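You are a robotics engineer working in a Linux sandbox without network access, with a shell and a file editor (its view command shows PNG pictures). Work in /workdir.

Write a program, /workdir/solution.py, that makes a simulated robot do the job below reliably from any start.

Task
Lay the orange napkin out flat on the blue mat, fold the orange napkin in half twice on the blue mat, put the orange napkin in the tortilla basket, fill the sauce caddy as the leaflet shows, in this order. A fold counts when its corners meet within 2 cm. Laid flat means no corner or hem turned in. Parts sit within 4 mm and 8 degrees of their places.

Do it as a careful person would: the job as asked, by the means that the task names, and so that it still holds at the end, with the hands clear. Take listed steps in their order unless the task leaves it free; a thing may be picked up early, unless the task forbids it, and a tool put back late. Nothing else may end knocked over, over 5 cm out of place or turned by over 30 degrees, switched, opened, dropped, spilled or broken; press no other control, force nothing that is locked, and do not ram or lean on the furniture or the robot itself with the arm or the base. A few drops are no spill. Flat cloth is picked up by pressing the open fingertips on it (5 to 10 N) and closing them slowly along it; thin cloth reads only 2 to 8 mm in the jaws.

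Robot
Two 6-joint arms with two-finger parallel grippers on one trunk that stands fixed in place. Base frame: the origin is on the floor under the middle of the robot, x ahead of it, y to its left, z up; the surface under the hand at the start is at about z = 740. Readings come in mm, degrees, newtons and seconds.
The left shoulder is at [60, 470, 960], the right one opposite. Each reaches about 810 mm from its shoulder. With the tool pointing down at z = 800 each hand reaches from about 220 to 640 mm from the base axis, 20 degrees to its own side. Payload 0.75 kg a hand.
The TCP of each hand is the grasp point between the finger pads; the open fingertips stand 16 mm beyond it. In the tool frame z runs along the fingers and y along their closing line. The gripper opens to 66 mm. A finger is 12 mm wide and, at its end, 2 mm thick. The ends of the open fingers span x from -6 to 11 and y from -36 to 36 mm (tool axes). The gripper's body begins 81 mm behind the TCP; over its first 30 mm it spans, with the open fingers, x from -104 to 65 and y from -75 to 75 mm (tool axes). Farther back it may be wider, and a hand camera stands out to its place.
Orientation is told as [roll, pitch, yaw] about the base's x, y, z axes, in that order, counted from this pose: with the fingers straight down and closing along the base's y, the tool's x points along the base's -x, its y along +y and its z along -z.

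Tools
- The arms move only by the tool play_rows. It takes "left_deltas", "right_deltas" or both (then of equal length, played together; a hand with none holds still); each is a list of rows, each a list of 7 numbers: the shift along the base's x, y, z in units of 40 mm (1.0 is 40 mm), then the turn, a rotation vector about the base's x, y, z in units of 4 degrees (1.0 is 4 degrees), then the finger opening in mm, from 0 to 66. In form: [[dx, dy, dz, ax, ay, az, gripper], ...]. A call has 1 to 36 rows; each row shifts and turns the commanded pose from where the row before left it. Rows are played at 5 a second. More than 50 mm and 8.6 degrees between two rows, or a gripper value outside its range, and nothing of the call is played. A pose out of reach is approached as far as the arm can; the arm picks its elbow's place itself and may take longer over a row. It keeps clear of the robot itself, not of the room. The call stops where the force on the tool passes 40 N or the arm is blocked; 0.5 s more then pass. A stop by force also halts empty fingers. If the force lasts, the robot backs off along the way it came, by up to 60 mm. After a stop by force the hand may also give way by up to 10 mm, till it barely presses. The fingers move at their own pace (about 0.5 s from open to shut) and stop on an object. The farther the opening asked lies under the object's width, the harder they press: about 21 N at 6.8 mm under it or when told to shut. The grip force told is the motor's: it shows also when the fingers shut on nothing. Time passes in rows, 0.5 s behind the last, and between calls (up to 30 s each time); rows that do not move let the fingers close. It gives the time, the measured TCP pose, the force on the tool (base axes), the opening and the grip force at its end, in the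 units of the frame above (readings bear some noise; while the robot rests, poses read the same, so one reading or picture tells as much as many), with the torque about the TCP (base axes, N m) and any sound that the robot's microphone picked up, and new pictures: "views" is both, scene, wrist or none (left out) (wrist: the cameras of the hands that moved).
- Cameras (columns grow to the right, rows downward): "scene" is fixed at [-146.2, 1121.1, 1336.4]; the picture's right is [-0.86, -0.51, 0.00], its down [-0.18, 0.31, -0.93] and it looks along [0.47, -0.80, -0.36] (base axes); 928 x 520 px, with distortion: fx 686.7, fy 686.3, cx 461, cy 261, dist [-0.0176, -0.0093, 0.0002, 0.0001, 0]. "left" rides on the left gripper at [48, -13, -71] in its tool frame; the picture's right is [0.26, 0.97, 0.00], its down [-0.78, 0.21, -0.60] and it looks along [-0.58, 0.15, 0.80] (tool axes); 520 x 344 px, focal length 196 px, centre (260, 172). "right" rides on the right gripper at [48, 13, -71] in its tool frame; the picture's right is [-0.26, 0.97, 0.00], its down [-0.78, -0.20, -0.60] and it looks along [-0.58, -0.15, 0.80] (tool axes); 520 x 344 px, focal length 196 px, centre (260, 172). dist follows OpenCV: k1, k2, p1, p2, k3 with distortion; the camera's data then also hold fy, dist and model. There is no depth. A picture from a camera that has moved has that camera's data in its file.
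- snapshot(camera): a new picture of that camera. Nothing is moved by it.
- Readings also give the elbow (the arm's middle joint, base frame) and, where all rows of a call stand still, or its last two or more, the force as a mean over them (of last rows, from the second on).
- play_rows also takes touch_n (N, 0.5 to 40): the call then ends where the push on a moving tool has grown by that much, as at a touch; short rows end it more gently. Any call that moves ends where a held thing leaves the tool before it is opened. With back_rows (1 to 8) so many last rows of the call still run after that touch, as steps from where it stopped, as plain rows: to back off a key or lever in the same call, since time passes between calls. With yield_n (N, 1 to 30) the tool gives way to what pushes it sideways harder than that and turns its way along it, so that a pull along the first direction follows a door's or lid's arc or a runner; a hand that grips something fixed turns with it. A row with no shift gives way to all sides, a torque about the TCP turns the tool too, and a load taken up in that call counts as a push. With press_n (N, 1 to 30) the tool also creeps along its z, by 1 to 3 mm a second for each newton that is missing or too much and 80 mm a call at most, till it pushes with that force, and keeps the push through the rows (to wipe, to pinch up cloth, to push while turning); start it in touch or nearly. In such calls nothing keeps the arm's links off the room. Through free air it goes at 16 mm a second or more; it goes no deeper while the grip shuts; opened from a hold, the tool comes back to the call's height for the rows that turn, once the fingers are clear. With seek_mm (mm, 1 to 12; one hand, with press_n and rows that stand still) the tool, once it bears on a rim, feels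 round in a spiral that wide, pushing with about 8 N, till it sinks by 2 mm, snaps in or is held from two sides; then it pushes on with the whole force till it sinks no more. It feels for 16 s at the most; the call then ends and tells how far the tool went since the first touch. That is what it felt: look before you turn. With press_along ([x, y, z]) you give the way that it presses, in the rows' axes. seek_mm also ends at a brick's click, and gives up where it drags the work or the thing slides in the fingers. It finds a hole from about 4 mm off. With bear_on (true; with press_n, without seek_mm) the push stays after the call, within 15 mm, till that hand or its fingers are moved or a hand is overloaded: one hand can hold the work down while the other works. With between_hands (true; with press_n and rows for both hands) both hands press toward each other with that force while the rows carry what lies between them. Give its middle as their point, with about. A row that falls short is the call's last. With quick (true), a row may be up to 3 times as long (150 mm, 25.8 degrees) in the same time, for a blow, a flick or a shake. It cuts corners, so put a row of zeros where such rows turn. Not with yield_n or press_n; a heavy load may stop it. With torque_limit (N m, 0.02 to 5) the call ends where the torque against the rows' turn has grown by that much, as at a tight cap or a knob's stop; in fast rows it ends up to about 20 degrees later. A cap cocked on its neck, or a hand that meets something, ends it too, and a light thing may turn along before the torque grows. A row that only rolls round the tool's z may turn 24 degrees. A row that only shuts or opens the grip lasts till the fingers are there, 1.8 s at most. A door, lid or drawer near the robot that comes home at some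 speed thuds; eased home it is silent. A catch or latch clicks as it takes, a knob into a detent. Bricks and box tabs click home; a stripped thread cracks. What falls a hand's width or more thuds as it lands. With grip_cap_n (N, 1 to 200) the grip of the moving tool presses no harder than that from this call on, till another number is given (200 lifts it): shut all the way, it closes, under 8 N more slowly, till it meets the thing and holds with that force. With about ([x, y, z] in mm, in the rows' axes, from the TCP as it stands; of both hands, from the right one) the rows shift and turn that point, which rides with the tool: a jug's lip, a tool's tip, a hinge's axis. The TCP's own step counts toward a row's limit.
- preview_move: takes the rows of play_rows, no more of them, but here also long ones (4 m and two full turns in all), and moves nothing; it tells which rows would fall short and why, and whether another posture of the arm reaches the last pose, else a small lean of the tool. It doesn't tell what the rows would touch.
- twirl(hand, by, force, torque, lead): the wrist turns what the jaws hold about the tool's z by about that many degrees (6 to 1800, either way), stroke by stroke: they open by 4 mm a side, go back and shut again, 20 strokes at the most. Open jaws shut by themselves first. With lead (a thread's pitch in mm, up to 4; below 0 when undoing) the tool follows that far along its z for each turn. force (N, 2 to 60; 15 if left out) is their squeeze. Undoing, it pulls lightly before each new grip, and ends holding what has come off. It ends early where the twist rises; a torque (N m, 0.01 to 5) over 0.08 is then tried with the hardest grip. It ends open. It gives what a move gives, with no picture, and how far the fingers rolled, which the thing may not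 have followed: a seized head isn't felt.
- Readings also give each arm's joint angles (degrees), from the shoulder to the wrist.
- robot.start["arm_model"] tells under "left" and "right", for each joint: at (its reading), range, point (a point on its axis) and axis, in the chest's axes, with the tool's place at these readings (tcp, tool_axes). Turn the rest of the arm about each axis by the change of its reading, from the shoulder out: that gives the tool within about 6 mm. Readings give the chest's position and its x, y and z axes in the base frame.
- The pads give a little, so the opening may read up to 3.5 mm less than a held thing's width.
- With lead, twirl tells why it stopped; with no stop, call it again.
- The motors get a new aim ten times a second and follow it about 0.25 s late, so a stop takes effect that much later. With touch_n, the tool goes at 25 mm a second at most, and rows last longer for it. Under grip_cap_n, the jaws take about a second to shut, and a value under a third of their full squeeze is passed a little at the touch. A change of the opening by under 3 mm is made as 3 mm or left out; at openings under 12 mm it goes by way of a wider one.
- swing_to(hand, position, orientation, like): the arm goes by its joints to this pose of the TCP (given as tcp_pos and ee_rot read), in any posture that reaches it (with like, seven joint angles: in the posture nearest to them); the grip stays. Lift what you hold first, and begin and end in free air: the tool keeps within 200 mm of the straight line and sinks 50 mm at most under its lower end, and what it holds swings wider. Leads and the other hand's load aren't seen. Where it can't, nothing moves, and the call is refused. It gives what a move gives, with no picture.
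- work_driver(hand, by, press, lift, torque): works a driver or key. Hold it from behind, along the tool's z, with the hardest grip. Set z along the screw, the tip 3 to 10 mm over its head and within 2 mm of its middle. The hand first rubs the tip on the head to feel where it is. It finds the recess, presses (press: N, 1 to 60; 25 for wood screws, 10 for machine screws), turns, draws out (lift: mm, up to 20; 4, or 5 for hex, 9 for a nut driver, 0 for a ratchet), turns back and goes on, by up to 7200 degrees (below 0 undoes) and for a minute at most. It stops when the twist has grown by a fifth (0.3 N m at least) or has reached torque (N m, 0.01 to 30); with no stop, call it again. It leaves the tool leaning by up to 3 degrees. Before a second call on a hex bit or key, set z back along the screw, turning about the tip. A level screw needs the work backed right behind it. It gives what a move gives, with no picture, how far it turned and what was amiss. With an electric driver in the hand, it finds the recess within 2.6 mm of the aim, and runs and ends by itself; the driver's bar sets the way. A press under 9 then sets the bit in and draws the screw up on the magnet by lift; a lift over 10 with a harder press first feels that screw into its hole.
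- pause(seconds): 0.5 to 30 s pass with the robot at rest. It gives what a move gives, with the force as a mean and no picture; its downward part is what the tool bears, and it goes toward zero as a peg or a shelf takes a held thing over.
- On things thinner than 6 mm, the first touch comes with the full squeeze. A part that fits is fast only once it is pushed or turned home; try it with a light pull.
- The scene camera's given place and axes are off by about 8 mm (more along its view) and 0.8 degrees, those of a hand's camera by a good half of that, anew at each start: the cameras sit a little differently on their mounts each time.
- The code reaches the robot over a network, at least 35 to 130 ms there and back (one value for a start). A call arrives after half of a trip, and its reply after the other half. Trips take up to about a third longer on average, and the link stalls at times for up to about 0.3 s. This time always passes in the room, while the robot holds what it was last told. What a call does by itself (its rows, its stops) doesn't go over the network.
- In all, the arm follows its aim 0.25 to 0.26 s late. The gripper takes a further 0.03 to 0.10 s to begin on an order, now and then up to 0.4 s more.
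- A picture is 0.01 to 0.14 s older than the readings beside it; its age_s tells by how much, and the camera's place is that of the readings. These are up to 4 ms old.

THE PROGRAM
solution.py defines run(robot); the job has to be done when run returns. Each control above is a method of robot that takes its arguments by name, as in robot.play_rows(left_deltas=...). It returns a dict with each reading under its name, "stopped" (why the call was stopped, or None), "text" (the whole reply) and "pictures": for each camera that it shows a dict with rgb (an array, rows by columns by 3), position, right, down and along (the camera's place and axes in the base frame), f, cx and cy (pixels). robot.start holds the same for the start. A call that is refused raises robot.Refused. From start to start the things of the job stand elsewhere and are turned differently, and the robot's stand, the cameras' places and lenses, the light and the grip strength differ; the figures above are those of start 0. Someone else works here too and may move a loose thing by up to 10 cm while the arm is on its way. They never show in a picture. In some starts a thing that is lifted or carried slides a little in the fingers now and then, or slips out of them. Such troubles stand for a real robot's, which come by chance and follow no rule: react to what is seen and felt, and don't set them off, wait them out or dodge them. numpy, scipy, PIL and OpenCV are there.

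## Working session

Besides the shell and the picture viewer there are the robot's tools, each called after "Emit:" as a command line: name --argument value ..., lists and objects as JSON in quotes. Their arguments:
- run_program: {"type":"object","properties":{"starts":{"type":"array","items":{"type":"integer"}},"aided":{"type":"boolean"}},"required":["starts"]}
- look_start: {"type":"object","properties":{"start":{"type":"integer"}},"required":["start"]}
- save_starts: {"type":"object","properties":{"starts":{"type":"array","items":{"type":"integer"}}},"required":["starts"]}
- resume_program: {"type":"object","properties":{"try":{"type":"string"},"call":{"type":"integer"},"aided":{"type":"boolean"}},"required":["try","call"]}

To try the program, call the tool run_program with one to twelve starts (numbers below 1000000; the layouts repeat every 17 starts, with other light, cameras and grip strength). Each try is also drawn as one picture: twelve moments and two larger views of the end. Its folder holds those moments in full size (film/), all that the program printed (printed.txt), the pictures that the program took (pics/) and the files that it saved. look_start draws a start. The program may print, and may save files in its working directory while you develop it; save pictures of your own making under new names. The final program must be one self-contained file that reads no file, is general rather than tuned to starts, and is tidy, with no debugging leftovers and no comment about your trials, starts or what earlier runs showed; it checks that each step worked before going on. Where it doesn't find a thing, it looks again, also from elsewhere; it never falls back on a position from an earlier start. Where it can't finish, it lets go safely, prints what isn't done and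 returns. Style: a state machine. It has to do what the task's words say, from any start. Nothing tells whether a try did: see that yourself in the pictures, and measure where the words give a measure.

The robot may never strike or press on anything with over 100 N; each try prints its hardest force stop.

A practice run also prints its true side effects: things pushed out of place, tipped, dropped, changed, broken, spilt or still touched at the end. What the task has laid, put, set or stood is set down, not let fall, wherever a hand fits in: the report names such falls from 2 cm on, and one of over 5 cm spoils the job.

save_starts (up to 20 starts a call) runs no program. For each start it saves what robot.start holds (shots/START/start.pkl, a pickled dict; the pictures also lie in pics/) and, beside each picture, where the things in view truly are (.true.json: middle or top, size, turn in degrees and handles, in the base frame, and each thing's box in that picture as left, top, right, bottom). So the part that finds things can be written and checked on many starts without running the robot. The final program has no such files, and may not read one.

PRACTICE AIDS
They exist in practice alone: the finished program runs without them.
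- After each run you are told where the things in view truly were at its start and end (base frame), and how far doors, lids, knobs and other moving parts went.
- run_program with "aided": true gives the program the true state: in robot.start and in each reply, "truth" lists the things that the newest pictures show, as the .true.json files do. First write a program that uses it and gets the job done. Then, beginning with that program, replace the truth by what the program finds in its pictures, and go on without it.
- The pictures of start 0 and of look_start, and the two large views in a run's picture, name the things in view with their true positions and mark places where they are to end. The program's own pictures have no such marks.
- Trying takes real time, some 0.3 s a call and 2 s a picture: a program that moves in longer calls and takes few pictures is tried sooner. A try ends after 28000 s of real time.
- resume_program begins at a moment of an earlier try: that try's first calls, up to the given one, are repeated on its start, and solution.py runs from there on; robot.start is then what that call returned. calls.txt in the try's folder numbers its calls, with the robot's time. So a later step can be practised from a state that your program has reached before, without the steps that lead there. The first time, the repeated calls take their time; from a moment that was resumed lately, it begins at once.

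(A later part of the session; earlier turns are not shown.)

```bash
cd /workdir && cat src/d_room.py src/e_sheet.py src/f_cloth.py
```

```text
# ---------------------------------------------------------------- keeping clear

class Room:
    """What stands round the mat, and hand poses that keep clear of it."""

    def __init__(self, arms, mat):
        self.arms, self.mat = arms, mat
        self.posts = {}    # name: (x, y, radius, top)

    def gap(self, balls, but=()):
        """The least distance from these balls to the things on the table and to the leaflet."""
        centres, radii = balls
        x, y, z = centres.T
        leaflet = np.maximum(0.93 * (self.mat[0] + MAT_HALF[0] + 5 + 0.4 * (z - TABLE_Z) - x),
                             np.maximum(z - 1010, y - self.mat[1] - MAT_HALF[1]))
        gaps = [leaflet - radii]
        for name, (px, py, radius, top) in self.posts.items():
            if name not in but:
                beside = np.hypot(x - px, y - py) - radius
                gaps.append(np.hypot(np.maximum(beside, 0), np.maximum(z - top, 0)) - radii)
        return np.min(gaps)

    def stances(self, side, tip, heading, opening, strict=25.0, cant=np.eye(3)):
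        """Poses with level fingertips at that point, best first: (cost, heading, axes, balls)."""
        arm, found = self.arms[side], []
        outward = arm.outward(tip)
        turns = np.arange(-100, 101, 10.0)
        for own in heading + 180 * np.round((outward - heading) / 180) + turns:
            for tilt in np.arange(-24, 43, 6.0) if abs(own - outward) <= 100 else ():
                axes = cant @ tool(own, tilt)
                if arm.overreach(axes, tip) <= 0:
                    balls = arm.balls(axes, tip, opening)
                    gap = self.gap(balls)
                    if gap > 8:
                        cost = (wrap(own - heading, 180) / strict) ** 2 + (tilt / 30) ** 2
                        cost += ((own - outward) / 150) ** 2 + (max(25 - gap, 0) / 12) ** 2
                        found.append((cost, own, axes, balls))
        return sorted(found, key=lambda stance: stance[0])

    def together(self, choices):
        """The cheapest stances of one or two hands that leave room between them, or None."""
        if len(choices) == 1:
            return next(({side: found[0]} for side, found in choices.items() if found), None)
        pairs = sorted(itertools.product(choices["left"][:60], choices["right"][:60]),
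                       key=lambda pair: pair[0][0] + pair[1][0])
        return next((dict(zip(HANDS, pair)) for pair in pairs[:1500]
                     if apart(pair[0][3], pair[1][3]) > 25), None)

    def carrying(self, tips, headings):
        """Tool axes for shut hands at these points, near the given headings and well clear."""
        best = -np.inf, None
        for share, lean in itertools.product((1, 0.6, 0.3, 0), (0, 12, 24, 36, -12)):
            axes, balls = {}, []
            for side, tip in tips.items():
                arm = self.arms[side]
                outward = arm.outward(tip)
                heading = outward + share * np.clip(wrap(headings[side] - outward), -115, 115)
                axes[side] = arm.leaned(tip, tool(heading), lean)
                balls.append(arm.balls(axes[side], tip, 30))
            gap = min([self.gap(b) for b in balls] + [apart(*balls) - 15] * (len(balls) - 1)
                      if len(balls) > 1 else [self.gap(balls[0])])
            if gap > 12:
                return axes
            best = max(best, (gap, axes), key=lambda entry: entry[0])
        return best[1]


# ---------------------------------------------------------------- the napkin as it lies

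SIZE = 300.0              # of the napkin
CELL = 2.0                # size of a cell of the top view
MARGINS = (23.0, 35.0)    # from a hem to the middle of the first pale stripe


class Sheet:
    """The napkin seen from above: its outline, and which parts of that are true hems."""

    def __init__(self, views, centre, half=280.0, z=MAT_Z + 1.5):
        steps = np.arange(-half, half + 1, CELL)
        self.origin = np.asarray(centre[:2]) - half
        grid = np.stack(np.meshgrid(steps + centre[0], steps + centre[1], [z]), -1)[:, :, 0]
        warmth, pale, straw, weight = [], [], [], []
        for view in views:
            pixels = view.project(grid)
            image = balanced(view)
            red, green, blue = (sample(image[..., c], pixels) + 3 for c in range(3))
            sharpness = norm(view.project(grid + [1, 0, 0]) - pixels) * norm(
                view.project(grid + [0, 1, 0]) - pixels)
            weight.append(view.sees(pixels) * (red + green + blue > 110) * sharpness ** 2)
            warmth.append(np.minimum((red - blue) / (red + blue) + 0.12,
                                     (red - green) / (red + green) + 0.035))
            pale.append(np.minimum(green / red, 1))
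            straw.append((green - blue > 0.52 * (red - blue)) & (green > 1.28 * blue) & (red > green)
                         & (sample(view.rgb[..., 0], pixels) < 248) & (weight[-1] > 0))
        weight = np.array(weight)
        self.known = weight.sum(0) > 0
        self.pale = (weight * pale).sum(0) / (weight.sum(0) + 1e-12)
        warmth = np.where(weight > 0, warmth, 1).min(0)
        basket = cv2.morphologyEx(np.any(straw, 0).astype(np.uint8), cv2.MORPH_OPEN, np.ones((9, 9)))
        self.mask = self.largest_piece(self.known & (warmth > 0) & ~cv2.dilate(basket, np.ones((5, 5))).astype(bool))
        self.area = self.mask.sum() * CELL ** 2
        if self.area > 0:
            self.middle = self.place(np.argwhere(self.mask)[:, ::-1].mean(0))
            self.trace()

    def place(self, cells):
        return self.origin + CELL * np.asarray(cells)

    def read(self, image, points):
        return sample(image.astype(np.float32), (points - self.origin) / CELL)

    def largest_piece(self, cloth):
        """The piece with the most orange and pale in it, with its holes filled."""
        cloth = cv2.morphologyEx(cloth.astype(np.uint8), cv2.MORPH_OPEN, np.ones((2, 2)))
        count, labels = cv2.connectedComponents(cloth)
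        orange = np.bincount(labels[self.pale < 0.68], minlength=count)
        orange[0] = 0
        mask = np.zeros_like(cloth)
        if orange.max() * CELL ** 2 > 2500:
            piece = (labels == orange.argmax()).astype(np.uint8)
            cv2.drawContours(mask, cv2.findContours(piece, cv2.RETR_EXTERNAL, 1)[0], -1, 1, -1)
        return mask

    def trace(self):
        """The outline at even steps, anticlockwise; its bends, hems and tips."""
        fine = cv2.resize(cv2.GaussianBlur(self.mask * 255, (0, 0), 0.8), None, fx=2, fy=2)
        contour = max(cv2.findContours((fine > 127).astype(np.uint8), cv2.RETR_EXTERNAL, 1)[0], key=len)
        points = self.place((contour[::-1, 0] - 0.5) / 2)
        points = gaussian_filter1d(points, 1.5, axis=0, mode="wrap")
        way = np.r_[0, np.cumsum(norm(np.diff(points, axis=0)))]
        even = np.arange(0, way[-1], CELL)
        self.outline = np.column_stack([np.interp(even, way, part) for part in points.T])
        ahead = np.roll(self.outline, -12, 0) - self.outline
        behind = self.outline - np.roll(self.outline, 12, 0)
        self.bend = wrap(bearing(ahead.T) - bearing(behind.T))
        self.hem = self.find_hems()
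        peaks = (self.bend == maximum_filter1d(self.bend, 21, mode="wrap")) & (self.bend > 28)
        self.tips = np.flatnonzero(peaks)

    def find_hems(self):
        """A hem has a stripe running beside it at the right distance; a crease mostly has not."""
        tangent = np.roll(self.outline, -7, 0) - np.roll(self.outline, 7, 0)
        tangent /= norm(tangent)[:, None] + 1e-9
        inward = across(tangent.T).T
        depths = np.arange(7, 52, 2.0)
        points = (self.outline[:, None, None] + depths[:, None, None] * inward[:, None, None]
                  + np.linspace(-14, 14, 8)[:, None] * tangent[:, None, None])
        profile = np.percentile(self.read(self.pale, points), 30, axis=2)
        inside = self.read(self.mask, points).mean((1, 2)) > 0.8
        dark, light = np.percentile(self.pale[self.mask > 0], [20, 92])
        stripe = np.max([profile[:, np.abs(off) <= 2].max(1) - np.maximum(
            profile[:, (off <= -10) & (off > -26)].mean(1), profile[:, off >= 10].mean(1))
            for off in depths - np.array(MARGINS)[:, None]], 0)
        hem = inside & (stripe > 0.45 * (light - dark))
        return median_filter(hem.astype(np.uint8), 11, mode="wrap") > 0

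    def hem_between(self, first, second):
        """The length of true hem on a nearly straight stretch of outline between two tips."""
        count, length = len(self.outline), 0.0
        for a, b in ((first, second), (second, first)):
            stretch = np.arange(a, a + (b - a) % count) % count
            if len(stretch) * CELL < 1.15 * norm(self.outline[a] - self.outline[b]):
                length = max(length, self.hem[stretch].sum() * CELL)
        return length

    def cornerness(self, tip):
        """How much a tip of the outline looks like one of the napkin's own corners."""
        low, high = sorted(self.hem[(tip + way * np.arange(8, 26)) % len(self.hem)].mean()
                           for way in (-1, 1))
        square = abs(self.bend[tip] - 88) < 30
        return (0.6 * low + 0.4 * high) * square + 0.3 * min(self.bend[tip] / 90, 1.2)

    def inside(self, tip, depth):
        """The point that lies so far inside a tip of the outline, and the way in."""
        point = self.outline[tip]
        cells = self.place(np.argwhere(self.mask)[:, ::-1])
        inward = unit(cells[norm(cells - point) < 45].mean(0) - point)
        return point + depth * inward, inward

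    def corners(self):
        """Where the straight sides meet: near left, near right, far right, far left."""
        axes = turn2(wrap(cv2.minAreaRect(np.float32(self.outline))[2], 90))
        corners = []
        for signs in np.array([[-1, 1], [-1, -1], [1, -1], [1, 1]]):
            points = self.outline @ axes * signs
            corner = points[points.sum(1).argmax()].copy()
            for axis in (0, 1, 0, 1):
                back = corner[1 - axis] - points[:, 1 - axis]
                side = points[(back > 14) & (back < 60) & (points[:, axis] > corner[axis] - 45), axis]
                corner[axis] = np.median(side) if len(side) else corner[axis]
            corners.append(axes @ (corner * signs))
        return np.array(corners)

    def sides(self):
        """Lengths of the near, right, far and left side."""
        return norm(np.roll(self.corners, -1, 0) - self.corners)

    def blunt(self):
        """How far the outline stays away from each corner."""
        return norm(self.outline - self.corners[:, None]).min(1)

    def hemmed(self):
        """For each half of each side, the share that is true hem."""
        ends = np.linspace(self.corners, np.roll(self.corners, -1, 0), 22, axis=1)[:, 2:-2]
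        nearest = norm(self.outline - ends[..., None, :]).argmin(-1)
        return self.hem[nearest].reshape(8, -1).mean(1)

    def is_flat(self):
        return (self.area > 0.89 * SIZE ** 2 and np.abs(self.sides() - SIZE + 6).max() < 20
                and self.blunt().max() < 14 and self.hemmed().min() > 0.5)


def balanced(view):
    """The picture with the camera's colour cast taken out, judged by the green table."""
    image = view.rgb.astype(np.float32)
    table = is_table(smooth(view.rgb)) & (view.free > 0) & (image.max(2) < 250)
    if table.sum() < 2000:
        return image
    colour = np.median(image[table], 0)
    return image * TABLE_COLOUR * colour[1] / colour


TABLE_COLOUR = np.array([0.82, 1.0, 0.77], np.float32)


# ---------------------------------------------------------------- handling cloth

CREEP = 3.0    # a hand slides so far outward as it starts to press


class Grab:
    """Where and how a hand pinches cloth; with `inward`, the finger on the cloth stands still."""

    def __init__(self, point, heading, opening, inward=None, strict=35.0):
        self.point, self.heading, self.opening = np.asarray(point), heading, opening
        self.inward, self.strict, self.cant = inward, strict, np.eye(3)

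    @classmethod
    def at_edge(cls, point, inward, reach=25.0):
        """One finger beside the cloth pushes its edge up against the other, `reach` inside it."""
        opening = reach + 8
        return cls(point + (reach - opening / 2) * inward, bearing(inward) + 90, opening, inward, 8.0)


class Hands:
    """Pinching, carrying and laying down cloth with one hand or both."""

    def __init__(self, rig, room):
        self.rig, self.room = rig, room
        self.headings = {}    # of the hands that hold cloth

    def tips(self):
        return {side: self.rig.tip(side) for side in self.headings}

    def survey(self):
        """Both hands rise over the mat; gives their views."""
        x, y = self.room.mat[:2]
        ways = {}
        for side, arm in self.rig.arms.items():
            tip, axes = at([x - 55, y + 15 + 175 * arm.sign], 1020), tool(-100 * arm.sign, 4)
            tip[:2] -= max(arm.overreach(axes, tip), 0) * 1.4 * along(arm.outward(tip))
            ways[side] = [self.raised(side), pose(tip, axes, OPEN)]
        return self.rig.look(ways)

    def raised(self, side, z=890.0):
        """A waypoint straight over the hand."""
        tip = self.rig.tip(side)
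        return pose() if tip[2] > z - 15 else pose(at(tip, z))

    def parked(self, side):
        """The way of an idle hand to where it hinders nothing."""
        sign = self.rig.arms[side].sign
        return [self.raised(side), pose([340, 330 * sign, 1010], tool(-65 * sign, 5), OPEN)]

    def approach(self, goals, grips):
        """Bring hands to just over their (tip, axes) goals, an idle one out of the way."""
        ways = {side: self.parked(side) for side in HANDS}
        for side, (tip, axes) in goals.items():
            ways[side] = [self.raised(side), pose(at(tip, 885), axes, grips[side]),
                          pose(tip + 45 * UP, axes), pose(tip + 18 * UP, pace=20)]
        self.rig.travel(ways)

    def plan(self, grabs):
        """Stances for {hand: Grab}, or None if there are none."""
        return self.room.together({
            side: self.room.stances(side, at(grab.point, MAT_Z), grab.heading, grab.opening, grab.strict,
                                    grab.cant)
            for side, grab in grabs.items()})

    def pinch(self, grabs, stances, force=6.0, z=MAT_Z):
        """Press the open fingertips on the cloth and close them; true if all hands hold it."""
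        rig = self.rig
        goals = {side: (at(grab.point - CREEP * along(rig.arms[side].outward(grab.point)), z),
                        stances[side][2]) for side, grab in grabs.items()}
        self.approach(goals, {side: grab.opening for side, grab in grabs.items()})
        rig.move({side: pose(tip + 5 * UP, axes, pace=7) for side, (tip, axes) in goals.items()})
        shares = [1] * 4 + [0.8, 0.6, 0.4, 0.2, 0, 0, 0]
        for _ in range(3):
            rig.play({side: self.closing(side, grab, shares) for side, grab in grabs.items()},
                     press_n=force, press_along=[0, 0, -1])
            widest = max(rig.arms[side].width / grab.opening for side, grab in grabs.items())
            if not rig.stopped or widest < 0.2:
                break
            shares = list(np.arange(widest, 0, -0.2)) + [0, 0, 0]
        self.headings = {side: stances[side][1] for side in goals}
        return self.holding()

    def closing(self, side, grab, shares):
        """Rows that close the fingers by these shares of their opening, in an unbroken motion."""
        inward = np.zeros(2) if grab.inward is None else grab.inward
        rows = [[*inward * grab.opening * (before - share) / 80, 0, 0, 0, 0, grab.opening * share]
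                for before, share in zip([shares[0]] + shares, shares)]
        rows = np.array(rows)
        rows[:, 0] += 0.004 * (-1) ** np.arange(len(rows))
        return rows

    def holding(self):
        return all(self.rig.arms[side].width > 0.4 for side in self.headings)

    def forget_empty(self):
        """Hands that have lost the cloth move out of the way."""
        for side in list(self.headings):
            if self.rig.arms[side].width <= 0.4:
                del self.headings[side]
                self.rig.move({side: self.parked(side)})

    def carry(self, path, **options):
        """Take the held cloth through ({hand: point}, pace) waypoints; true if it is still held."""
        ways = {side: [] for side in self.headings}
        for tips, pace in path:
            axes = self.room.carrying(tips, self.headings)
            for side in ways:
                ways[side].append(pose(tips[side], axes[side], pace=pace))
        return self.rig.move(ways, **options) and self.holding()

    def shake(self, step, times=2):
        swings = [0.5] + [-1, 1] * times
        swings[-1] = 0.5
        rows = [[*np.multiply(step, swing) / 40, 0, 0, 0, 0] for swing in swings] + [[0] * 7] * 2
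        self.rig.play({side: rows for side in self.headings}, quick=True)

    def release(self, opening=36.0):
        """Open where the hands are, then draw them up."""
        if self.headings:
            self.rig.move({side: [pose(grip=opening), pose(tip + 6 * UP, pace=6),
                                  pose(tip + 40 * UP, pace=20)] for side, tip in self.tips().items()})
        self.headings = {}

    def brush_off(self, outward, length=38.0, height=8.0):
        """Open, and brush the pinched edge down flat on the way out."""
        ways = {}
        for side, tip in self.tips().items():
            low, end = at(tip, MAT_Z + height), at(tip[:2] + length * outward, MAT_Z + height)
            ways[side] = [pose(low, grip=30, pace=6), pose(), pose(end, pace=12),
                          pose(end + at(8 * outward, 35), pace=25)]
        self.rig.move(ways)
        self.headings = {}

    def stroke(self, lines, height):
        """Draw the backs of the shut fingers along {hand: (from, to)}, so high over the mat."""
        grabs = {side: Grab(start, bearing(end - start) + 90, 0, strict=15)
                 for side, (start, end) in lines.items()}
        stances = self.plan(grabs)
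        if stances is None:
            return False
        goals = {side: (at(start, MAT_Z + height), stances[side][2]) for side, (start, _) in lines.items()}
        self.approach(goals, dict.fromkeys(lines, 0))
        self.rig.move({side: [pose(*goals[side], pace=7), pose(at(end, MAT_Z + height), pace=7), pose()]
                       for side, (_, end) in lines.items()})
        self.rig.move({side: [pose(self.rig.tip(side) + at(8 * unit(start - end), 3), pace=9),
                              pose(self.rig.tip(side) + at(14 * unit(start - end), 40), pace=25)]
                       for side, (start, end) in lines.items()})
        return True
```

```bash
cd /workdir && cat src/g_napkin.py src/z_dev.py dev/x.py dev/e7.py dev/e8.py dev/e6.py
```

```text
# ---------------------------------------------------------------- spreading and folding

class Napkin:
    """The steps that spread the napkin, fold it and put it away."""

    def __init__(self, rig, room):
        self.rig, self.room, self.hands = rig, room, Hands(rig, room)
        self.home = room.mat[:2] + [-22, 26]    # the middle of the spread napkin
        self.missed = []                        # points where a pinch got nothing

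    def on_mat(self):
        return Sheet(self.hands.survey(), self.room.mat, half=300)

    def beside_mat(self, x, y):
        """The napkin as seen from over that part of the table."""
        side = "left" if y > self.room.mat[1] else "right"
        ways = {s: self.hands.parked(s) for s in HANDS}
        heading = self.rig.arms[side].outward([x, y])
        tip = at(np.array([x, y]) - 150 * along(heading), 985)
        ways[side][1] = pose(tip, tool(heading, -10), OPEN)
        self.rig.travel(ways, rest=2)
        return Sheet([self.rig.view(side)], [x, y], half=220, z=MAT_Z + 8)

    def shunned(self, point):
        return sum(norm(point - other) < 30 for other in self.missed)

    def well_placed(self, sheet):
        near_left, near_right, far_right, far_left = sheet.corners
        skew = bearing(far_left + far_right - near_left - near_right)
        return (abs(skew) < 12 and np.all(np.abs(sheet.corners.mean(0) - self.home) < [40, 30])
                and mat_distance(sheet.corners, self.room.mat).max() < 0)

    def try_pinch(self, grabs, stances):
        """Pinch and lift a little; lets go again unless every hand holds cloth."""
        hands = self.hands
        if hands.pinch(grabs, stances):
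            self.rig.move({side: pose(tip + 25 * UP, pace=13) for side, tip in hands.tips().items()})
        if hands.holding():
            return True
        self.missed += [grab.point for side, grab in grabs.items() if self.rig.arms[side].width <= 0.4]
        self.rig.move({side: pose(at(tip, MAT_Z + 8), pace=13) for side, tip in hands.tips().items()})
        hands.release()
        return False

    # ------------------------------------------------------------ spreading

    def draw_out(self, sheet, depth=26.0):
        """Lift the napkin by one tip and draw it out across the mat."""
        order = sorted(sheet.tips, key=lambda tip: 70 * self.shunned(sheet.inside(tip, depth)[0])
                       - norm(sheet.outline[tip] - sheet.middle) - 80 * sheet.cornerness(tip))
        for tip in order:
            point, inward = sheet.inside(tip, depth)
            side = "left" if point[1] > self.room.mat[1] - 20 else "right"
            grabs = {side: Grab(point, bearing(inward), 42, strict=45)}
            stances = self.hands.plan(grabs)
            if stances:
                note('one', side=side, xy=point)
                if self.try_pinch(grabs, stances):
                    self.hands.carry([({side: at(self.rig.tip(side), 900)}, 45)])
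                    self.trail(side)
                return True
        return False

    def trail(self, side):
        """Let the napkin hang from one hand, then trail it onto the mat."""
        hands, sign = self.hands, self.rig.arms[side].sign
        hands.headings[side] = -45 * sign
        first, last = self.room.mat[:2] + [-170, -90 * sign], self.room.mat[:2] + [125, 140 * sign]
        if hands.carry([({side: at(self.room.mat[:2] + [0, 150 * sign], 1170)}, 45)]):
            hands.carry([({side: at(first + share * (last - first), z)}, 42)
                         for share, z in ((0, 1170), (0.15, 1090), (0.6, 900), (1, MAT_Z + 10))])
        hands.release()

    def pairs(self, sheet):
        """Pairs of tips, those first that are most like two corners with a hem between them."""
        ranked = []
        for pair in itertools.combinations(sheet.tips, 2):
            span = sheet.outline[pair[0]] - sheet.outline[pair[1]]
            length, hem = norm(span), sheet.hem_between(*pair)
            if length > 130:
                score = hem + 0.3 * min(length, SIZE) - 1.5 * max(length - SIZE - 10, 0)
                score += 50 * abs(span[1]) / length + sum(
                    100 * sheet.cornerness(tip) - 60 * self.shunned(sheet.outline[tip]) for tip in pair)
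                ranked.append((-score, pair, hem))
        return [entry[1:] for entry in sorted(ranked)[:8]]

    def grabs_for(self, sheet, pair, hem):
        """Ways to take two tips, one in each hand: (grabs, turn that squares them, penalty)."""
        for tips in (pair, pair[::-1]):
            left, right = sheet.outline[list(tips)]
            leftward = unit(left - right)
            swing = wrap(90 - bearing(leftward))
            if abs(swing) > 112:
                continue
            inner = [sheet.inside(tip, 27) for tip in tips]
            yield {side: Grab(point, bearing(inward), 36)
                   for side, (point, inward) in zip(HANDS, inner)}, swing, 3.0
            if hem > 0.6 * norm(left - right) and min(sheet.bend[list(tips)]) > 55:
                inward = across(leftward) * np.sign(across(leftward) @ (sheet.middle - left))
                edges = [sheet.outline[norm(sheet.outline - point + 8 * inward).argmin()]
                         for point in (left - 14 * leftward, right + 14 * leftward)]
                yield {side: Grab.at_edge(edge, inward) for side, edge in zip(HANDS, edges)}, swing, 0.0

    def spread(self, sheet):
        """Take two tips, let the napkin hang taut between them and lay it out."""
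        for pair, hem in self.pairs(sheet):
            options = []
            for grabs, swing, penalty in self.grabs_for(sheet, pair, hem):
                stances = self.hands.plan(grabs)
                if stances:
                    cost = sum(stance[0] for stance in stances.values()) + (swing / 70) ** 2 + penalty
                    options.append((cost, grabs, stances, swing))
            if options:
                cost, grabs, stances, swing = min(options, key=lambda option: option[0])
                middle = (grabs["left"].point + grabs["right"].point) / 2
                way = 1 if (turn2(swing) @ (sheet.middle - middle))[0] < 0 or hem < 180 or not OPT['noflip'] else -1
                note('two', a=grabs['left'].point, b=grabs['right'].point, hem=hem, psi=swing, cost=cost, edge=grabs['left'].inward is not None, way=way)
                if self.try_pinch(grabs, stances):
                    self.lay_out(swing, grabs["left"].inward is not None, way)
                return True
        return False

    def lay_out(self, swing, by_edge, way):
        rig, hands = self.rig, self.hands
        tips = hands.tips()
        half = norm(tips["left"] - tips["right"]) / 2

        def both(x, z):
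            return {side: at(self.home + [x, arm.sign * half], z) for side, arm in rig.arms.items()}

        end = way * (SIZE / 2 - 25)
        half = min(half, 135) - 10
        held = hands.carry([({side: at(tip, 860) for side, tip in tips.items()}, 45)])
        for side in HANDS:
            hands.headings[side] += swing
        held = held and hands.carry([(both(-100 if way > 0 else 80, 1110), 45)])
        if held:
            half = self.draw_taut() - 4
            note('taut', span=2 * half + 8)
            if OPT['shake']:
                hands.shake([0, 0, 60])
            held = hands.holding() and hands.carry(
                ([(both(end - 400, 1110), 45), (both(end - 205, 932), 40)] if way > 0 else
                 [(both(end + 335, 1050), 45), (both(end + 170, 895), 40)])
                + [(both(end - way * 40, 778), 40), (both(end, MAT_Z + 9), 20)])
        note('down')
        if held and by_edge:
            hands.brush_off(np.array([way, 0.0]))
        elif held:
            hands.release()
        else:
            self.after_slip()

    def after_slip(self):
        """Bring down what is still held."""
        self.hands.forget_empty()
        if len(self.hands.headings) == 1 and self.hands.tips().popitem()[1][2] > MAT_Z + 50:
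            self.trail(*self.hands.headings)
        elif self.hands.headings:
            self.hands.carry([({side: at(tip, MAT_Z + 10) for side, tip in self.hands.tips().items()}, 30)])
            self.hands.release()

    def draw_taut(self):
        """The hands part until they feel the pull; gives half their distance."""
        rig = self.rig
        rig.move({side: pose(rig.tip(side) + [0, 4 * arm.sign, 0], pace=4) for side, arm in rig.arms.items()})
        steps = int((160 - norm(rig.tip("left") - rig.tip("right")) / 2) / 5)
        if steps > 0:
            rig.play({side: [[0, arm.sign / 8, 0, 0, 0, 0, 0]] * steps for side, arm in rig.arms.items()},
                     touch_n=4)
        return norm(rig.tip("left") - rig.tip("right")) / 2

    # ------------------------------------------------------------ folding

    def turn_over(self, grabs, goals, heights):
        """Pinch edges and carry them in an arc to the goals; true if they are still held there."""
        rig, hands = self.rig, self.hands
        stances = hands.plan(grabs)
        if stances is None or not hands.pinch(grabs, stances):
            hands.release()
            return False
        note('pinched', a=next(iter(grabs.values())).point)
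        starts = {side: tip[:2] for side, tip in hands.tips().items()}
        ways = {side: [] for side in grabs}
        for side, grab in grabs.items():
            sideways = across(grab.inward)
            goal = goals[side] + sideways * (sideways @ (starts[side] - grab.point))
            for share, height in zip((0.06, 0.3, 0.55, 0.85, 1), heights):
                tip = at(starts[side] + share * (goal - starts[side]), MAT_Z + height)
                ways[side].append(pose(tip, tool(stances[side][1]), pace=15 if share in (0.06, 1) else 28))
        rig.move(ways)
        if not hands.holding() or rig.stopped:
            self.after_slip()
            return False
        rig.settle({side: way[-1][:2] for side, way in ways.items()}, tries=1)
        note('over')
        return True

    def fold_first(self, flat):
        """Both hands bring the far hem onto the near one."""
        near_left, near_right, far_right, far_left = flat
        inward = unit(near_left + near_right - far_left - far_right)
        near, far = unit(near_left - near_right), unit(far_left - far_right)
        half = norm(far_left - far_right) / 2 - 12
        grabs, goals = {}, {}
        for side, arm in self.rig.arms.items():
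            grabs[side] = Grab.at_edge((far_left + far_right) / 2 + arm.sign * half * far, inward)
            goals[side] = (near_left + near_right) / 2 + arm.sign * half * near - 16 * inward
        if not self.turn_over(grabs, goals, (22, 80, 95, 52, 10)):
            return False
        self.hands.brush_off(inward)
        return True

    def fold_second(self, halved):
        """The right hand brings the right edge onto the left one."""
        near_left, near_right, far_right, far_left = halved
        start, end = (near_right + far_right) / 2, (near_left + far_left) / 2
        inward = unit(end - start)
        grabs = {"right": Grab.at_edge(start, inward, OPT['reach2'])}
        if not self.turn_over(grabs, {"right": end - (OPT['reach2'] - 13) * inward}, (20, 55, 65, 40, 12)):
            return False
        self.hands.brush_off(inward, 52, 9)
        return True

    def jog(self, sheet, jobs, beyond):
        """Push protruding layers back; jobs are {hand: (point on the lowest layer's edge, inward)}."""
        lines = {}
        for side, (point, inward) in jobs.items():
            offsets = sheet.outline - point
            near = (np.abs(offsets @ across(inward)) < 15) & (np.abs(offsets @ inward) < 50)
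            outermost = (offsets[near] @ inward).min(initial=0)
            lines[side] = point + (outermost - 12) * inward, point + (beyond - 2) * inward
        return self.hands.stroke(lines, -1.0)

    # ------------------------------------------------------------ putting away

    def put_away(self, sheet, basket):
        """Lift the folded napkin and trail it into the basket; basket is x, y and turn."""
        rig, hands = self.rig, self.hands
        near_left, near_right, far_right, far_left = sheet.corners
        middle = sheet.corners.mean(0)
        if OPT['pick'] == 'nip':
            inward = unit(middle - near_left)
            grab, length = Grab(near_left + 21 * inward, bearing(inward), 58, strict=10), 190
        else:
            inward = unit(middle - (near_right + far_right) / 2)
            grab, length = Grab.at_edge((near_right + far_right) / 2, inward, 26), 125
        stances = hands.plan({"left": grab})
        if stances is None or not hands.pinch({"left": grab}, stances):
            hands.release()
            return False
        note('pinched3')
        tip = rig.tip("left")[:2]
        swing = wrap(basket[2] - bearing(far_left + far_right - near_left - near_right), 90)
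        end, back = basket[:2] + turn2(swing) @ (tip - middle), turn2(swing) @ inward
        heading = stances["left"][1]
        path = [(tip + 15 * inward, 40, 0, 15), (tip + 0.6 * length * inward, length + 5, 0, 30),
                (tip + 0.6 * length * inward, length + 60, 0, 30),
                (end + (length + 90) * back, length + 60, 1, 35), (end + (length + 75) * back, length - 10, 1, 30),
                (end + 0.55 * length * back, 0.5 * length, 1, 25), (end + 0.15 * length * back, 32, 1, 22),
                (end, 13, 1, 12)]
        way = []
        for point, height, share, pace in path:
            point = at(point, MAT_Z + height)
            way.append(pose(point, tool(heading + share * swing), pace=pace))
        rig.move({"left": way[:4]})
        note('hung')
        rig.move({"left": way[4:]})
        held = hands.holding()
        note('down3')
        hands.release(40)
        return held


# ======== development harness ========
import pickle, os, time, sys, re, traceback
class Rec:
    def __init__(s, robot):
        globals()['REC']=s; s._r=robot; s.start=robot.start; s.Refused=robot.Refused; s.truth={}; s.n=0; s.f=open('log.pkl','wb'); s.txt=open('dev.txt','w',buffering=1); s.t=0
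        s.num=int(re.search(r'start(\d+)',os.getcwd()).group(1)); s.keep('start',{},robot.start)
    def keep(s,name,k,r):
        for t in r.get('truth',[]) or []: s.truth[t['name']+('T' if 'top' in t else '')]=t
        q=dict(r); q['pictures']={c:dict(p,rgb=cv2.imencode('.png',p['rgb'])[1].tobytes() if False else cv2.imencode('.jpg',p['rgb'][...,::-1],[cv2.IMWRITE_JPEG_QUALITY,98,cv2.IMWRITE_JPEG_SAMPLING_FACTOR,cv2.IMWRITE_JPEG_SAMPLING_FACTOR_444])[1].tobytes()) for c,p in (r.get('pictures') or {}).items()}
        s.put(name,k,q)
    def put(s,name,k,q): pickle.dump((s.n,name,k,q),s.f); s.f.flush()
    def say(s,*a): print(*a,file=s.txt)
    def mark(s,name,**k): s.put('mark',dict(k,name=name),{}); s.say('==',name,{a:(np.round(b,1).tolist() if isinstance(b,(np.ndarray,float)) else b) for a,b in k.items() if not a.startswith('_')},s.state())
    def state(s):
        n=s.truth.get('orange napkin')
        if not n: return ''
        c=np.array(n['own_corners']); D=norm(c[:,None,:2]-c[None,:,:2])
        return 'C%s P%s o%s'%(str(c.astype(int).tolist()).replace(' ',''),str(np.sort(D[np.triu_indices(4,1)]).round().astype(int).tolist()).replace(' ',''),n['lies_open'])
    def corners(s): return np.array(s.truth['orange napkin']['own_corners'])
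    def __getattr__(s,name):
        def f(**k):
            t=time.time(); r=getattr(s._r,name)(**k); s.n+=1; s.keep(name,k,r); s.t=r.get('t') or s.t
            n=[x for x in r.get('truth',[]) or [] if 'napkin' in x['name']]
            s.say(s.n,name[:5],'w%.0f'%(time.time()-t),'t',r.get('t'),{a:b for a,b in k.items() if 'deltas' not in a and a!='views'} or '',r.get('stopped') or '',*re.findall(r'(\w+) hand out of reach.*?\((.*?;.*?)\)',r.get('text','')),
                  *['%s %s %s F%s w%s'%(h[0],np.round(r[h+'_tcp_pos']).astype(int),np.round(r[h+'_ee_rot']).astype(int),np.round(r[h+'_force']).astype(int),r[h+'_gripper_width']) for h in HANDS if h+'_deltas' in k and h+'_tcp_pos' in r],
                  'C %s %s'%(str(np.array(n[0]['own_corners'],int).tolist()).replace(' ',''),n[0]['lies_open']) if n else '', r.get('sound') or '')
            return r
        return f
def note(name,**k): REC.mark(name,**k)
def watch(robot,rig,room):
    "logs the least gaps along every move"
    old=rig.move
    def move(ways,*a,**k):
        W=in_step(ways); P={s:x.pose() for s,x in rig.arms.items()}; gr=999; ga=rig.closest(ways)
        for n in range(max(map(len,W.values()))):
            Q=dict(P)
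            for s,w in W.items(): Q[s]=(P[s][0] if w[n][1] is None else w[n][1],P[s][1] if w[n][0] is None else np.array(w[n][0],float)); Q[s]=(rig.arms[s].leaned(Q[s][1],Q[s][0]),Q[s][1])
            for u in np.linspace(0,1,7)[1:]:
                for s in W: gr=min(gr,room.gap(rig.arms[s].balls(turn(turn_of(Q[s][0]@P[s][0].T)*u)@P[s][0],P[s][1]+(Q[s][1]-P[s][1])*u,40),getattr(room,'but',())))
            P=Q
        if ga<15 or gr<3: robot.say('   !! gap arms %.0f room %.0f'%(ga,gr))
        r=old(ways,*a,**k)
        e={s[0]:np.round(rig.tip(s)-P[s][1],1).tolist() for s in W if norm(rig.tip(s)-P[s][1])>4}
        if e: robot.say('   miss',e)
        return r
    rig.move=move
def resume(robot,src):
    "rig and room for a resumed try, with the calibration of the earlier one"
    import glob
    L=[]; f=open(glob.glob(f'/workdir/runs/{src}')[0]+'/log.pkl','rb')
    while True:
        try: L.append(pickle.load(f))
        except Exception: break
    cal=[k for n,name,k,r in L if name=='mark' and '_arms' in k][-1]
    st=dict(L[0][3]); st.update({k:v for k,v in robot.start.items() if k!='arm_model'}); robot.start=st
    robot=Rec(robot)
    for t in L[0][3].get('truth',[]): robot.truth.setdefault(t['name']+('T' if 'top' in t else ''),t)
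    rig=Rig(robot)
    for h in HANDS: rig.arms[h].errors=cal['_arms'][h]; rig.arms[h].grip=rig.arms[h].width if rig.arms[h].width>10 else 0
    robot.mark('cal',mat=cal['mat'],_arms=cal['_arms'])
    room=Room(rig.arms,cal['mat']); watch(robot,rig,room)
    for k,t in robot.truth.items():
        if 'bottle' in k or 'shaker' in k: room.posts[k]=(*t['centre'][:2],18,t['foot_top_z'][1])
    robot.run=int(re.search(r'/(\d+)_start',os.getcwd()).group(1))
    return robot,rig,room
def begin(robot):
    robot=Rec(robot); rig=Rig(robot)
    mat=survey(rig); robot.mark('cal',mat=mat,_arms={h:a.errors for h,a in rig.arms.items()})
    room=Room(rig.arms,mat); watch(robot,rig,room)
    for k,t in robot.truth.items():
        if 'bottle' in k or 'shaker' in k: room.posts[k]=(*t['centre'][:2],18,t['foot_top_z'][1])
    return robot,rig,room
def look(N,name='look'):
    sh=N.on_mat()
    if sh.area: note(name,area=sh.area/900,sides=sh.sides(),blunt=sh.blunt(),hem=sh.hemmed(),flat=bool(sh.is_flat()),placed=bool(N.well_placed(sh)),_q=sh.corners)
    return sh
def shot(rig,sides,name):
    for s in sides: rig.picture(s)
    note(name,**{s[0]+'tip':rig.tip(s) for s in sides},**{s[0]+'w':rig.arms[s].width for s in sides})
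def rolled(axes,inward,roll):
    "the finger outside the cloth goes lower"
    return turn(roll*at(-across(inward),0))@axes
def xpinch(H,jobs,force=7,hold=7,steps=6,still=False,shots=True,lift=22):
    "jobs: side -> (edge point, inward, opening, centre depth, roll)"
    rig=H.rig
    grabs={s:Grab(p+d*inw,bearing(inw)+90,w,inw if still else None,8) for s,(p,inw,w,d,r) in jobs.items()}
    for s,g in grabs.items(): g.cant=rolled(np.eye(3),jobs[s][1],jobs[s][4])
    st=H.plan(grabs)
    goals={s:(at(g.point-CREEP*along(rig.arms[s].outward(g.point)),MAT_Z),st[s][2]) for s,g in grabs.items()}
    H.approach(goals,{s:g.opening for s,g in grabs.items()})
    rig.move({s:pose(t+5*UP,a,pace=7) for s,(t,a) in goals.items()})
    shares=[1]*hold+list(np.linspace(1,0,steps+1)[1:])+[0,0]
    for _ in range(5):
        rig.play({s:H.closing(s,g,shares) for s,g in grabs.items()},press_n=force,press_along=[0,0,-1])
        widest=max(rig.arms[s].width/g.opening for s,g in grabs.items())
        if min(rig.reply[s+'_finger_force'] for s in grabs)>14: break
        shares=list(np.arange(widest,0.25,-0.2))+[0,0,0]
    H.headings={s:st[s][1] for s in goals}
    note('pinch',**{s[0]+'err':rig.tip(s)-at(g.point,MAT_Z) for s,g in grabs.items()},**{s[0]+'roll':float(np.degrees(rig.axes(s)[:,2]@at(jobs[s][1],0))) for s in grabs},**{s[0]+'w':rig.arms[s].width for s in grabs})
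    starts={s:rig.tip(s) for s in grabs}
    rig.move({s:pose(rig.tip(s)+lift*UP,pace=13) for s in grabs})
    if shots: shot(rig,list(grabs),'lifted')
    return st,starts,grabs
def nudge(H,jobs,force=2.5):
    "jobs: side -> (point, shift)"
    rig=H.rig
    grabs={s:Grab(p,bearing(d)+90,0,strict=60) for s,(p,d) in jobs.items()}
    st=H.plan(grabs)
    goals={s:(at(g.point,MAT_Z),st[s][2]) for s,g in grabs.items()}
    H.approach(goals,dict.fromkeys(jobs,0))
    rig.move({s:pose(t+7*UP,a,pace=7) for s,(t,a) in goals.items()})
    rig.play({s:[[0.004*(-1)**k,0,0,0,0,0,0] for k in range(5)] for s in jobs},press_n=force,press_along=[0,0,-1])
    T={s:rig.tip(s) for s in jobs}; note('pressed',**{s[0]:T[s] for s in T})
    for it in range(4):
        left={s:T[s][:2]+d-rig.tip(s)[:2] for s,(p,d) in jobs.items()}
        if max(norm(v) for v in left.values())<2: break
        rig.play({s:[[*(v/40/4),0,0,0,0,0]]*4 for s,v in left.items()},press_n=force,press_along=[0,0,-1])
        note('drag',**{s[0]:rig.tip(s)-T[s] for s in T})
    rig.move({s:[pose(rig.tip(s)+50*UP,pace=15)] for s in jobs}); note('nudged')
exec(open('/workdir/dev/x.py').read())
def run(robot):
    robot,rig,room=resume(robot,'005_start8'); N=Napkin(rig,room); H=N.hands
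    sh=look(N); NL,NR,FR,FL=flat=sh.corners
    inw=unit(NL+NR-FL-FR); lw=unit(FL-FR)
    st,starts,g=xpinch(H,{'left':(FL-12*lw,inw,32,9,4),'right':(FR+12*lw,inw,32,9,0)})
    rig.move({s:pose(starts[s]+2*UP,pace=7) for s in HANDS}); note('lowered')
    H.release(50); shot(rig,HANDS,'released')
    C=robot.corners(); c={'left':C[norm(C[:,:2]-FL).argmin(),:2],'right':C[norm(C[:,:2]-FR).argmin(),:2]}
    nudge(H,{'left':(c['left']+16*inw-10*lw,-14*inw),'right':(c['right']+16*inw+10*lw,-14*inw)}); shot(rig,HANDS,'ironed')
    sh=look(N); NL,NR,FR,FL=flat=sh.corners
    inw=unit(NL+NR-FL-FR); lw=unit(FL-FR); nw=unit(NL-NR)
    st,starts,g=xpinch(H,{'left':(FL-12*lw,inw,32,9,2),'right':(FR+12*lw,inw,32,9,2)})
    half=norm(FL-FR)/2-12; ways={}
    for s,a in rig.arms.items():
        goal=(NL+NR)/2+a.sign*half*nw-32*inw; p=starts[s][:2]
        ways[s]=[pose(at(p+u*(goal-p),MAT_Z+h),tool(st[s][1]),pace=15 if u==1 else 28) for u,h in((0.3,80),(0.55,95),(0.85,55),(1,26))]
    rig.move(ways); rig.settle({s:w[-1][:2] for s,w in ways.items()},tries=1); shot(rig,HANDS,'over')
    rig.move({s:[pose(grip=60),pose()] for s in HANDS}); shot(rig,HANDS,'open')
    rig.move({s:[pose(rig.tip(s)+50*UP,pace=15)] for s in HANDS}); shot(rig,HANDS,'up'); H.headings={}
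    look(N,'f1')
    nudge(H,{'left':(NL-35*inw-25*nw,10*inw),'right':(NR-35*inw+25*nw,10*inw)}); shot(rig,HANDS,'ironed')
    look(N,'f1j')
exec(open('/workdir/dev/x.py').read())
def transfer(robot,rig,N,sh):
    H=N.hands; NL,NR,FR,FL=sh.corners
    inw=unit(NR+NL-FR-FL); P=(FL+FR)/2; s='left'
    st,starts,g=xpinch(H,{s:(P,inw,36,11,12)},still=True)
    B=robot.truth['tortilla basket']; B=np.array([*B['centre'][:2],B['yaw']]); p=starts[s][:2]
    fw=along(90+wrap(B[2]-90,90)); end=B[:2]+60*fw
    ctrl=np.array([p,p-110*inw,end-190*fw,end]); u=np.linspace(0,1,11)[1:,None]
    pts=(1-u)**3*ctrl[0]+3*u*(1-u)**2*ctrl[1]+3*u*u*(1-u)*ctrl[2]+u**3*ctrl[3]
    tail=p+90*inw; way=[]; h0=st[s][1]
    for k,q in enumerate(pts):
        d=unit(q-tail); tail=q-90*d
        z=MAT_Z+np.interp(k,[0,2,4,7,9],[30,50,70,65,25])
        way.append(pose(at(q,z),tool(h0+wrap(bearing(d)-bearing(-inw))),pace=22))
    rig.move({s:way[:6]}); shot(rig,HANDS,'mid')
    rig.move({s:way[6:]}); shot(rig,[s],'over')
    rig.move({s:[pose(grip=46),pose()]}); shot(rig,[s],'open')
    rig.move({s:[pose(rig.tip(s)+50*UP,pace=15)]}); H.headings={}
    N.beside_mat(*B[:2]); note('end')
def run(robot):
    robot,rig,room=resume(robot,'005_start8'); N=Napkin(rig,room); H=N.hands; v=robot.run-23
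    sh=Sheet([rig.view(s) for s in HANDS],room.mat); NL,NR,FR,FL=sh.corners; note('half',c=sh.corners)
    inw=unit(NL-NR); out=-across(inw); off=18; P=NR+off*out; M=(NL+NR)/2
    st,starts,g=xpinch(H,{'right':(P,inw,48,19,8)},lift=30)
    s='right'
    if abs(robot.corners()[2:,2]-760).min()<0 or robot.corners()[2:,2].min()<757: return
    way=[pose(at(M+a*out+b*inw,MAT_Z+z),tool(st[s][1]+yaw),pace=25) for a,b,z,yaw in((60,-70,60,-25),(110,5,55,-55),(98,70,45,-40),(58,108,35,-20),(off,120,26,0))]
    rig.move({s:way[:2]}); shot(rig,HANDS,'mid')
    rig.move({s:way[2:]}); shot(rig,[s],'over')
    rig.move({s:[pose(grip=60),pose()]}); shot(rig,[s],'open')
    rig.move({s:[pose(rig.tip(s)+50*UP,pace=15)]}); note('up'); H.headings={}
    sh=look(N,'f2')
    transfer(robot,rig,N,sh)
def run(robot):
    global OPT
    robot,rig,room=begin(robot); v=robot.num; N=Napkin(rig,room)
    OPT=dict(noflip=v%2,shake=v//2%2,reach2=(26,31,36)[v%3],pick=('nip','spine')[v//4%2]); print(OPT)
    sh=None
    for k in range(8):
        if k: sh=look(N)
        if not k or not sh.area:
            sh=N.beside_mat(630,310); note('heap',area=sh.area/900)
            N.draw_out(sh); continue
        if sh.is_flat() and N.well_placed(sh): break
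        if k==7 or robot.t>230: print('not flat'); return
        N.spread(sh) or N.draw_out(sh)
    print('flat after',k,robot.t,robot.state()); flat=sh.corners
    if not N.fold_first(flat): print('fold 1 failed'); return
    sh=look(N,'f1'); print('fold1',robot.state())
    inw=unit(flat[2]+flat[3]-flat[0]-flat[1]); lw=unit(flat[0]-flat[1])
    N.jog(sh,{'left':(flat[0]-25*lw,inw),'right':(flat[1]+25*lw,inw)},5)
    sh=look(N,'f1j'); print('jog1',robot.state()); half=sh.corners
    if not N.fold_second(half): print('fold 2 failed'); return
    print('w2',[l for l in open('dev.txt') if ' play' in l][-2].split(' C ')[0][-6:])
    sh=look(N,'f2'); print('fold2',robot.state())
    N.jog(sh,{'left':(half[0]+25*inw,-lw)},6); note('jogy')
    N.jog(sh,{'left':(half[0]-30*lw,inw)},6)
    sh=look(N,'f2j'); print('jog2',robot.state())
    B=robot.truth['tortilla basket']; B=np.array([*B['centre'][:2],B['yaw']])
    ok=N.put_away(sh,B); sh=N.beside_mat(*B[:2]); note('end'); print('away',ok,robot.state())
```

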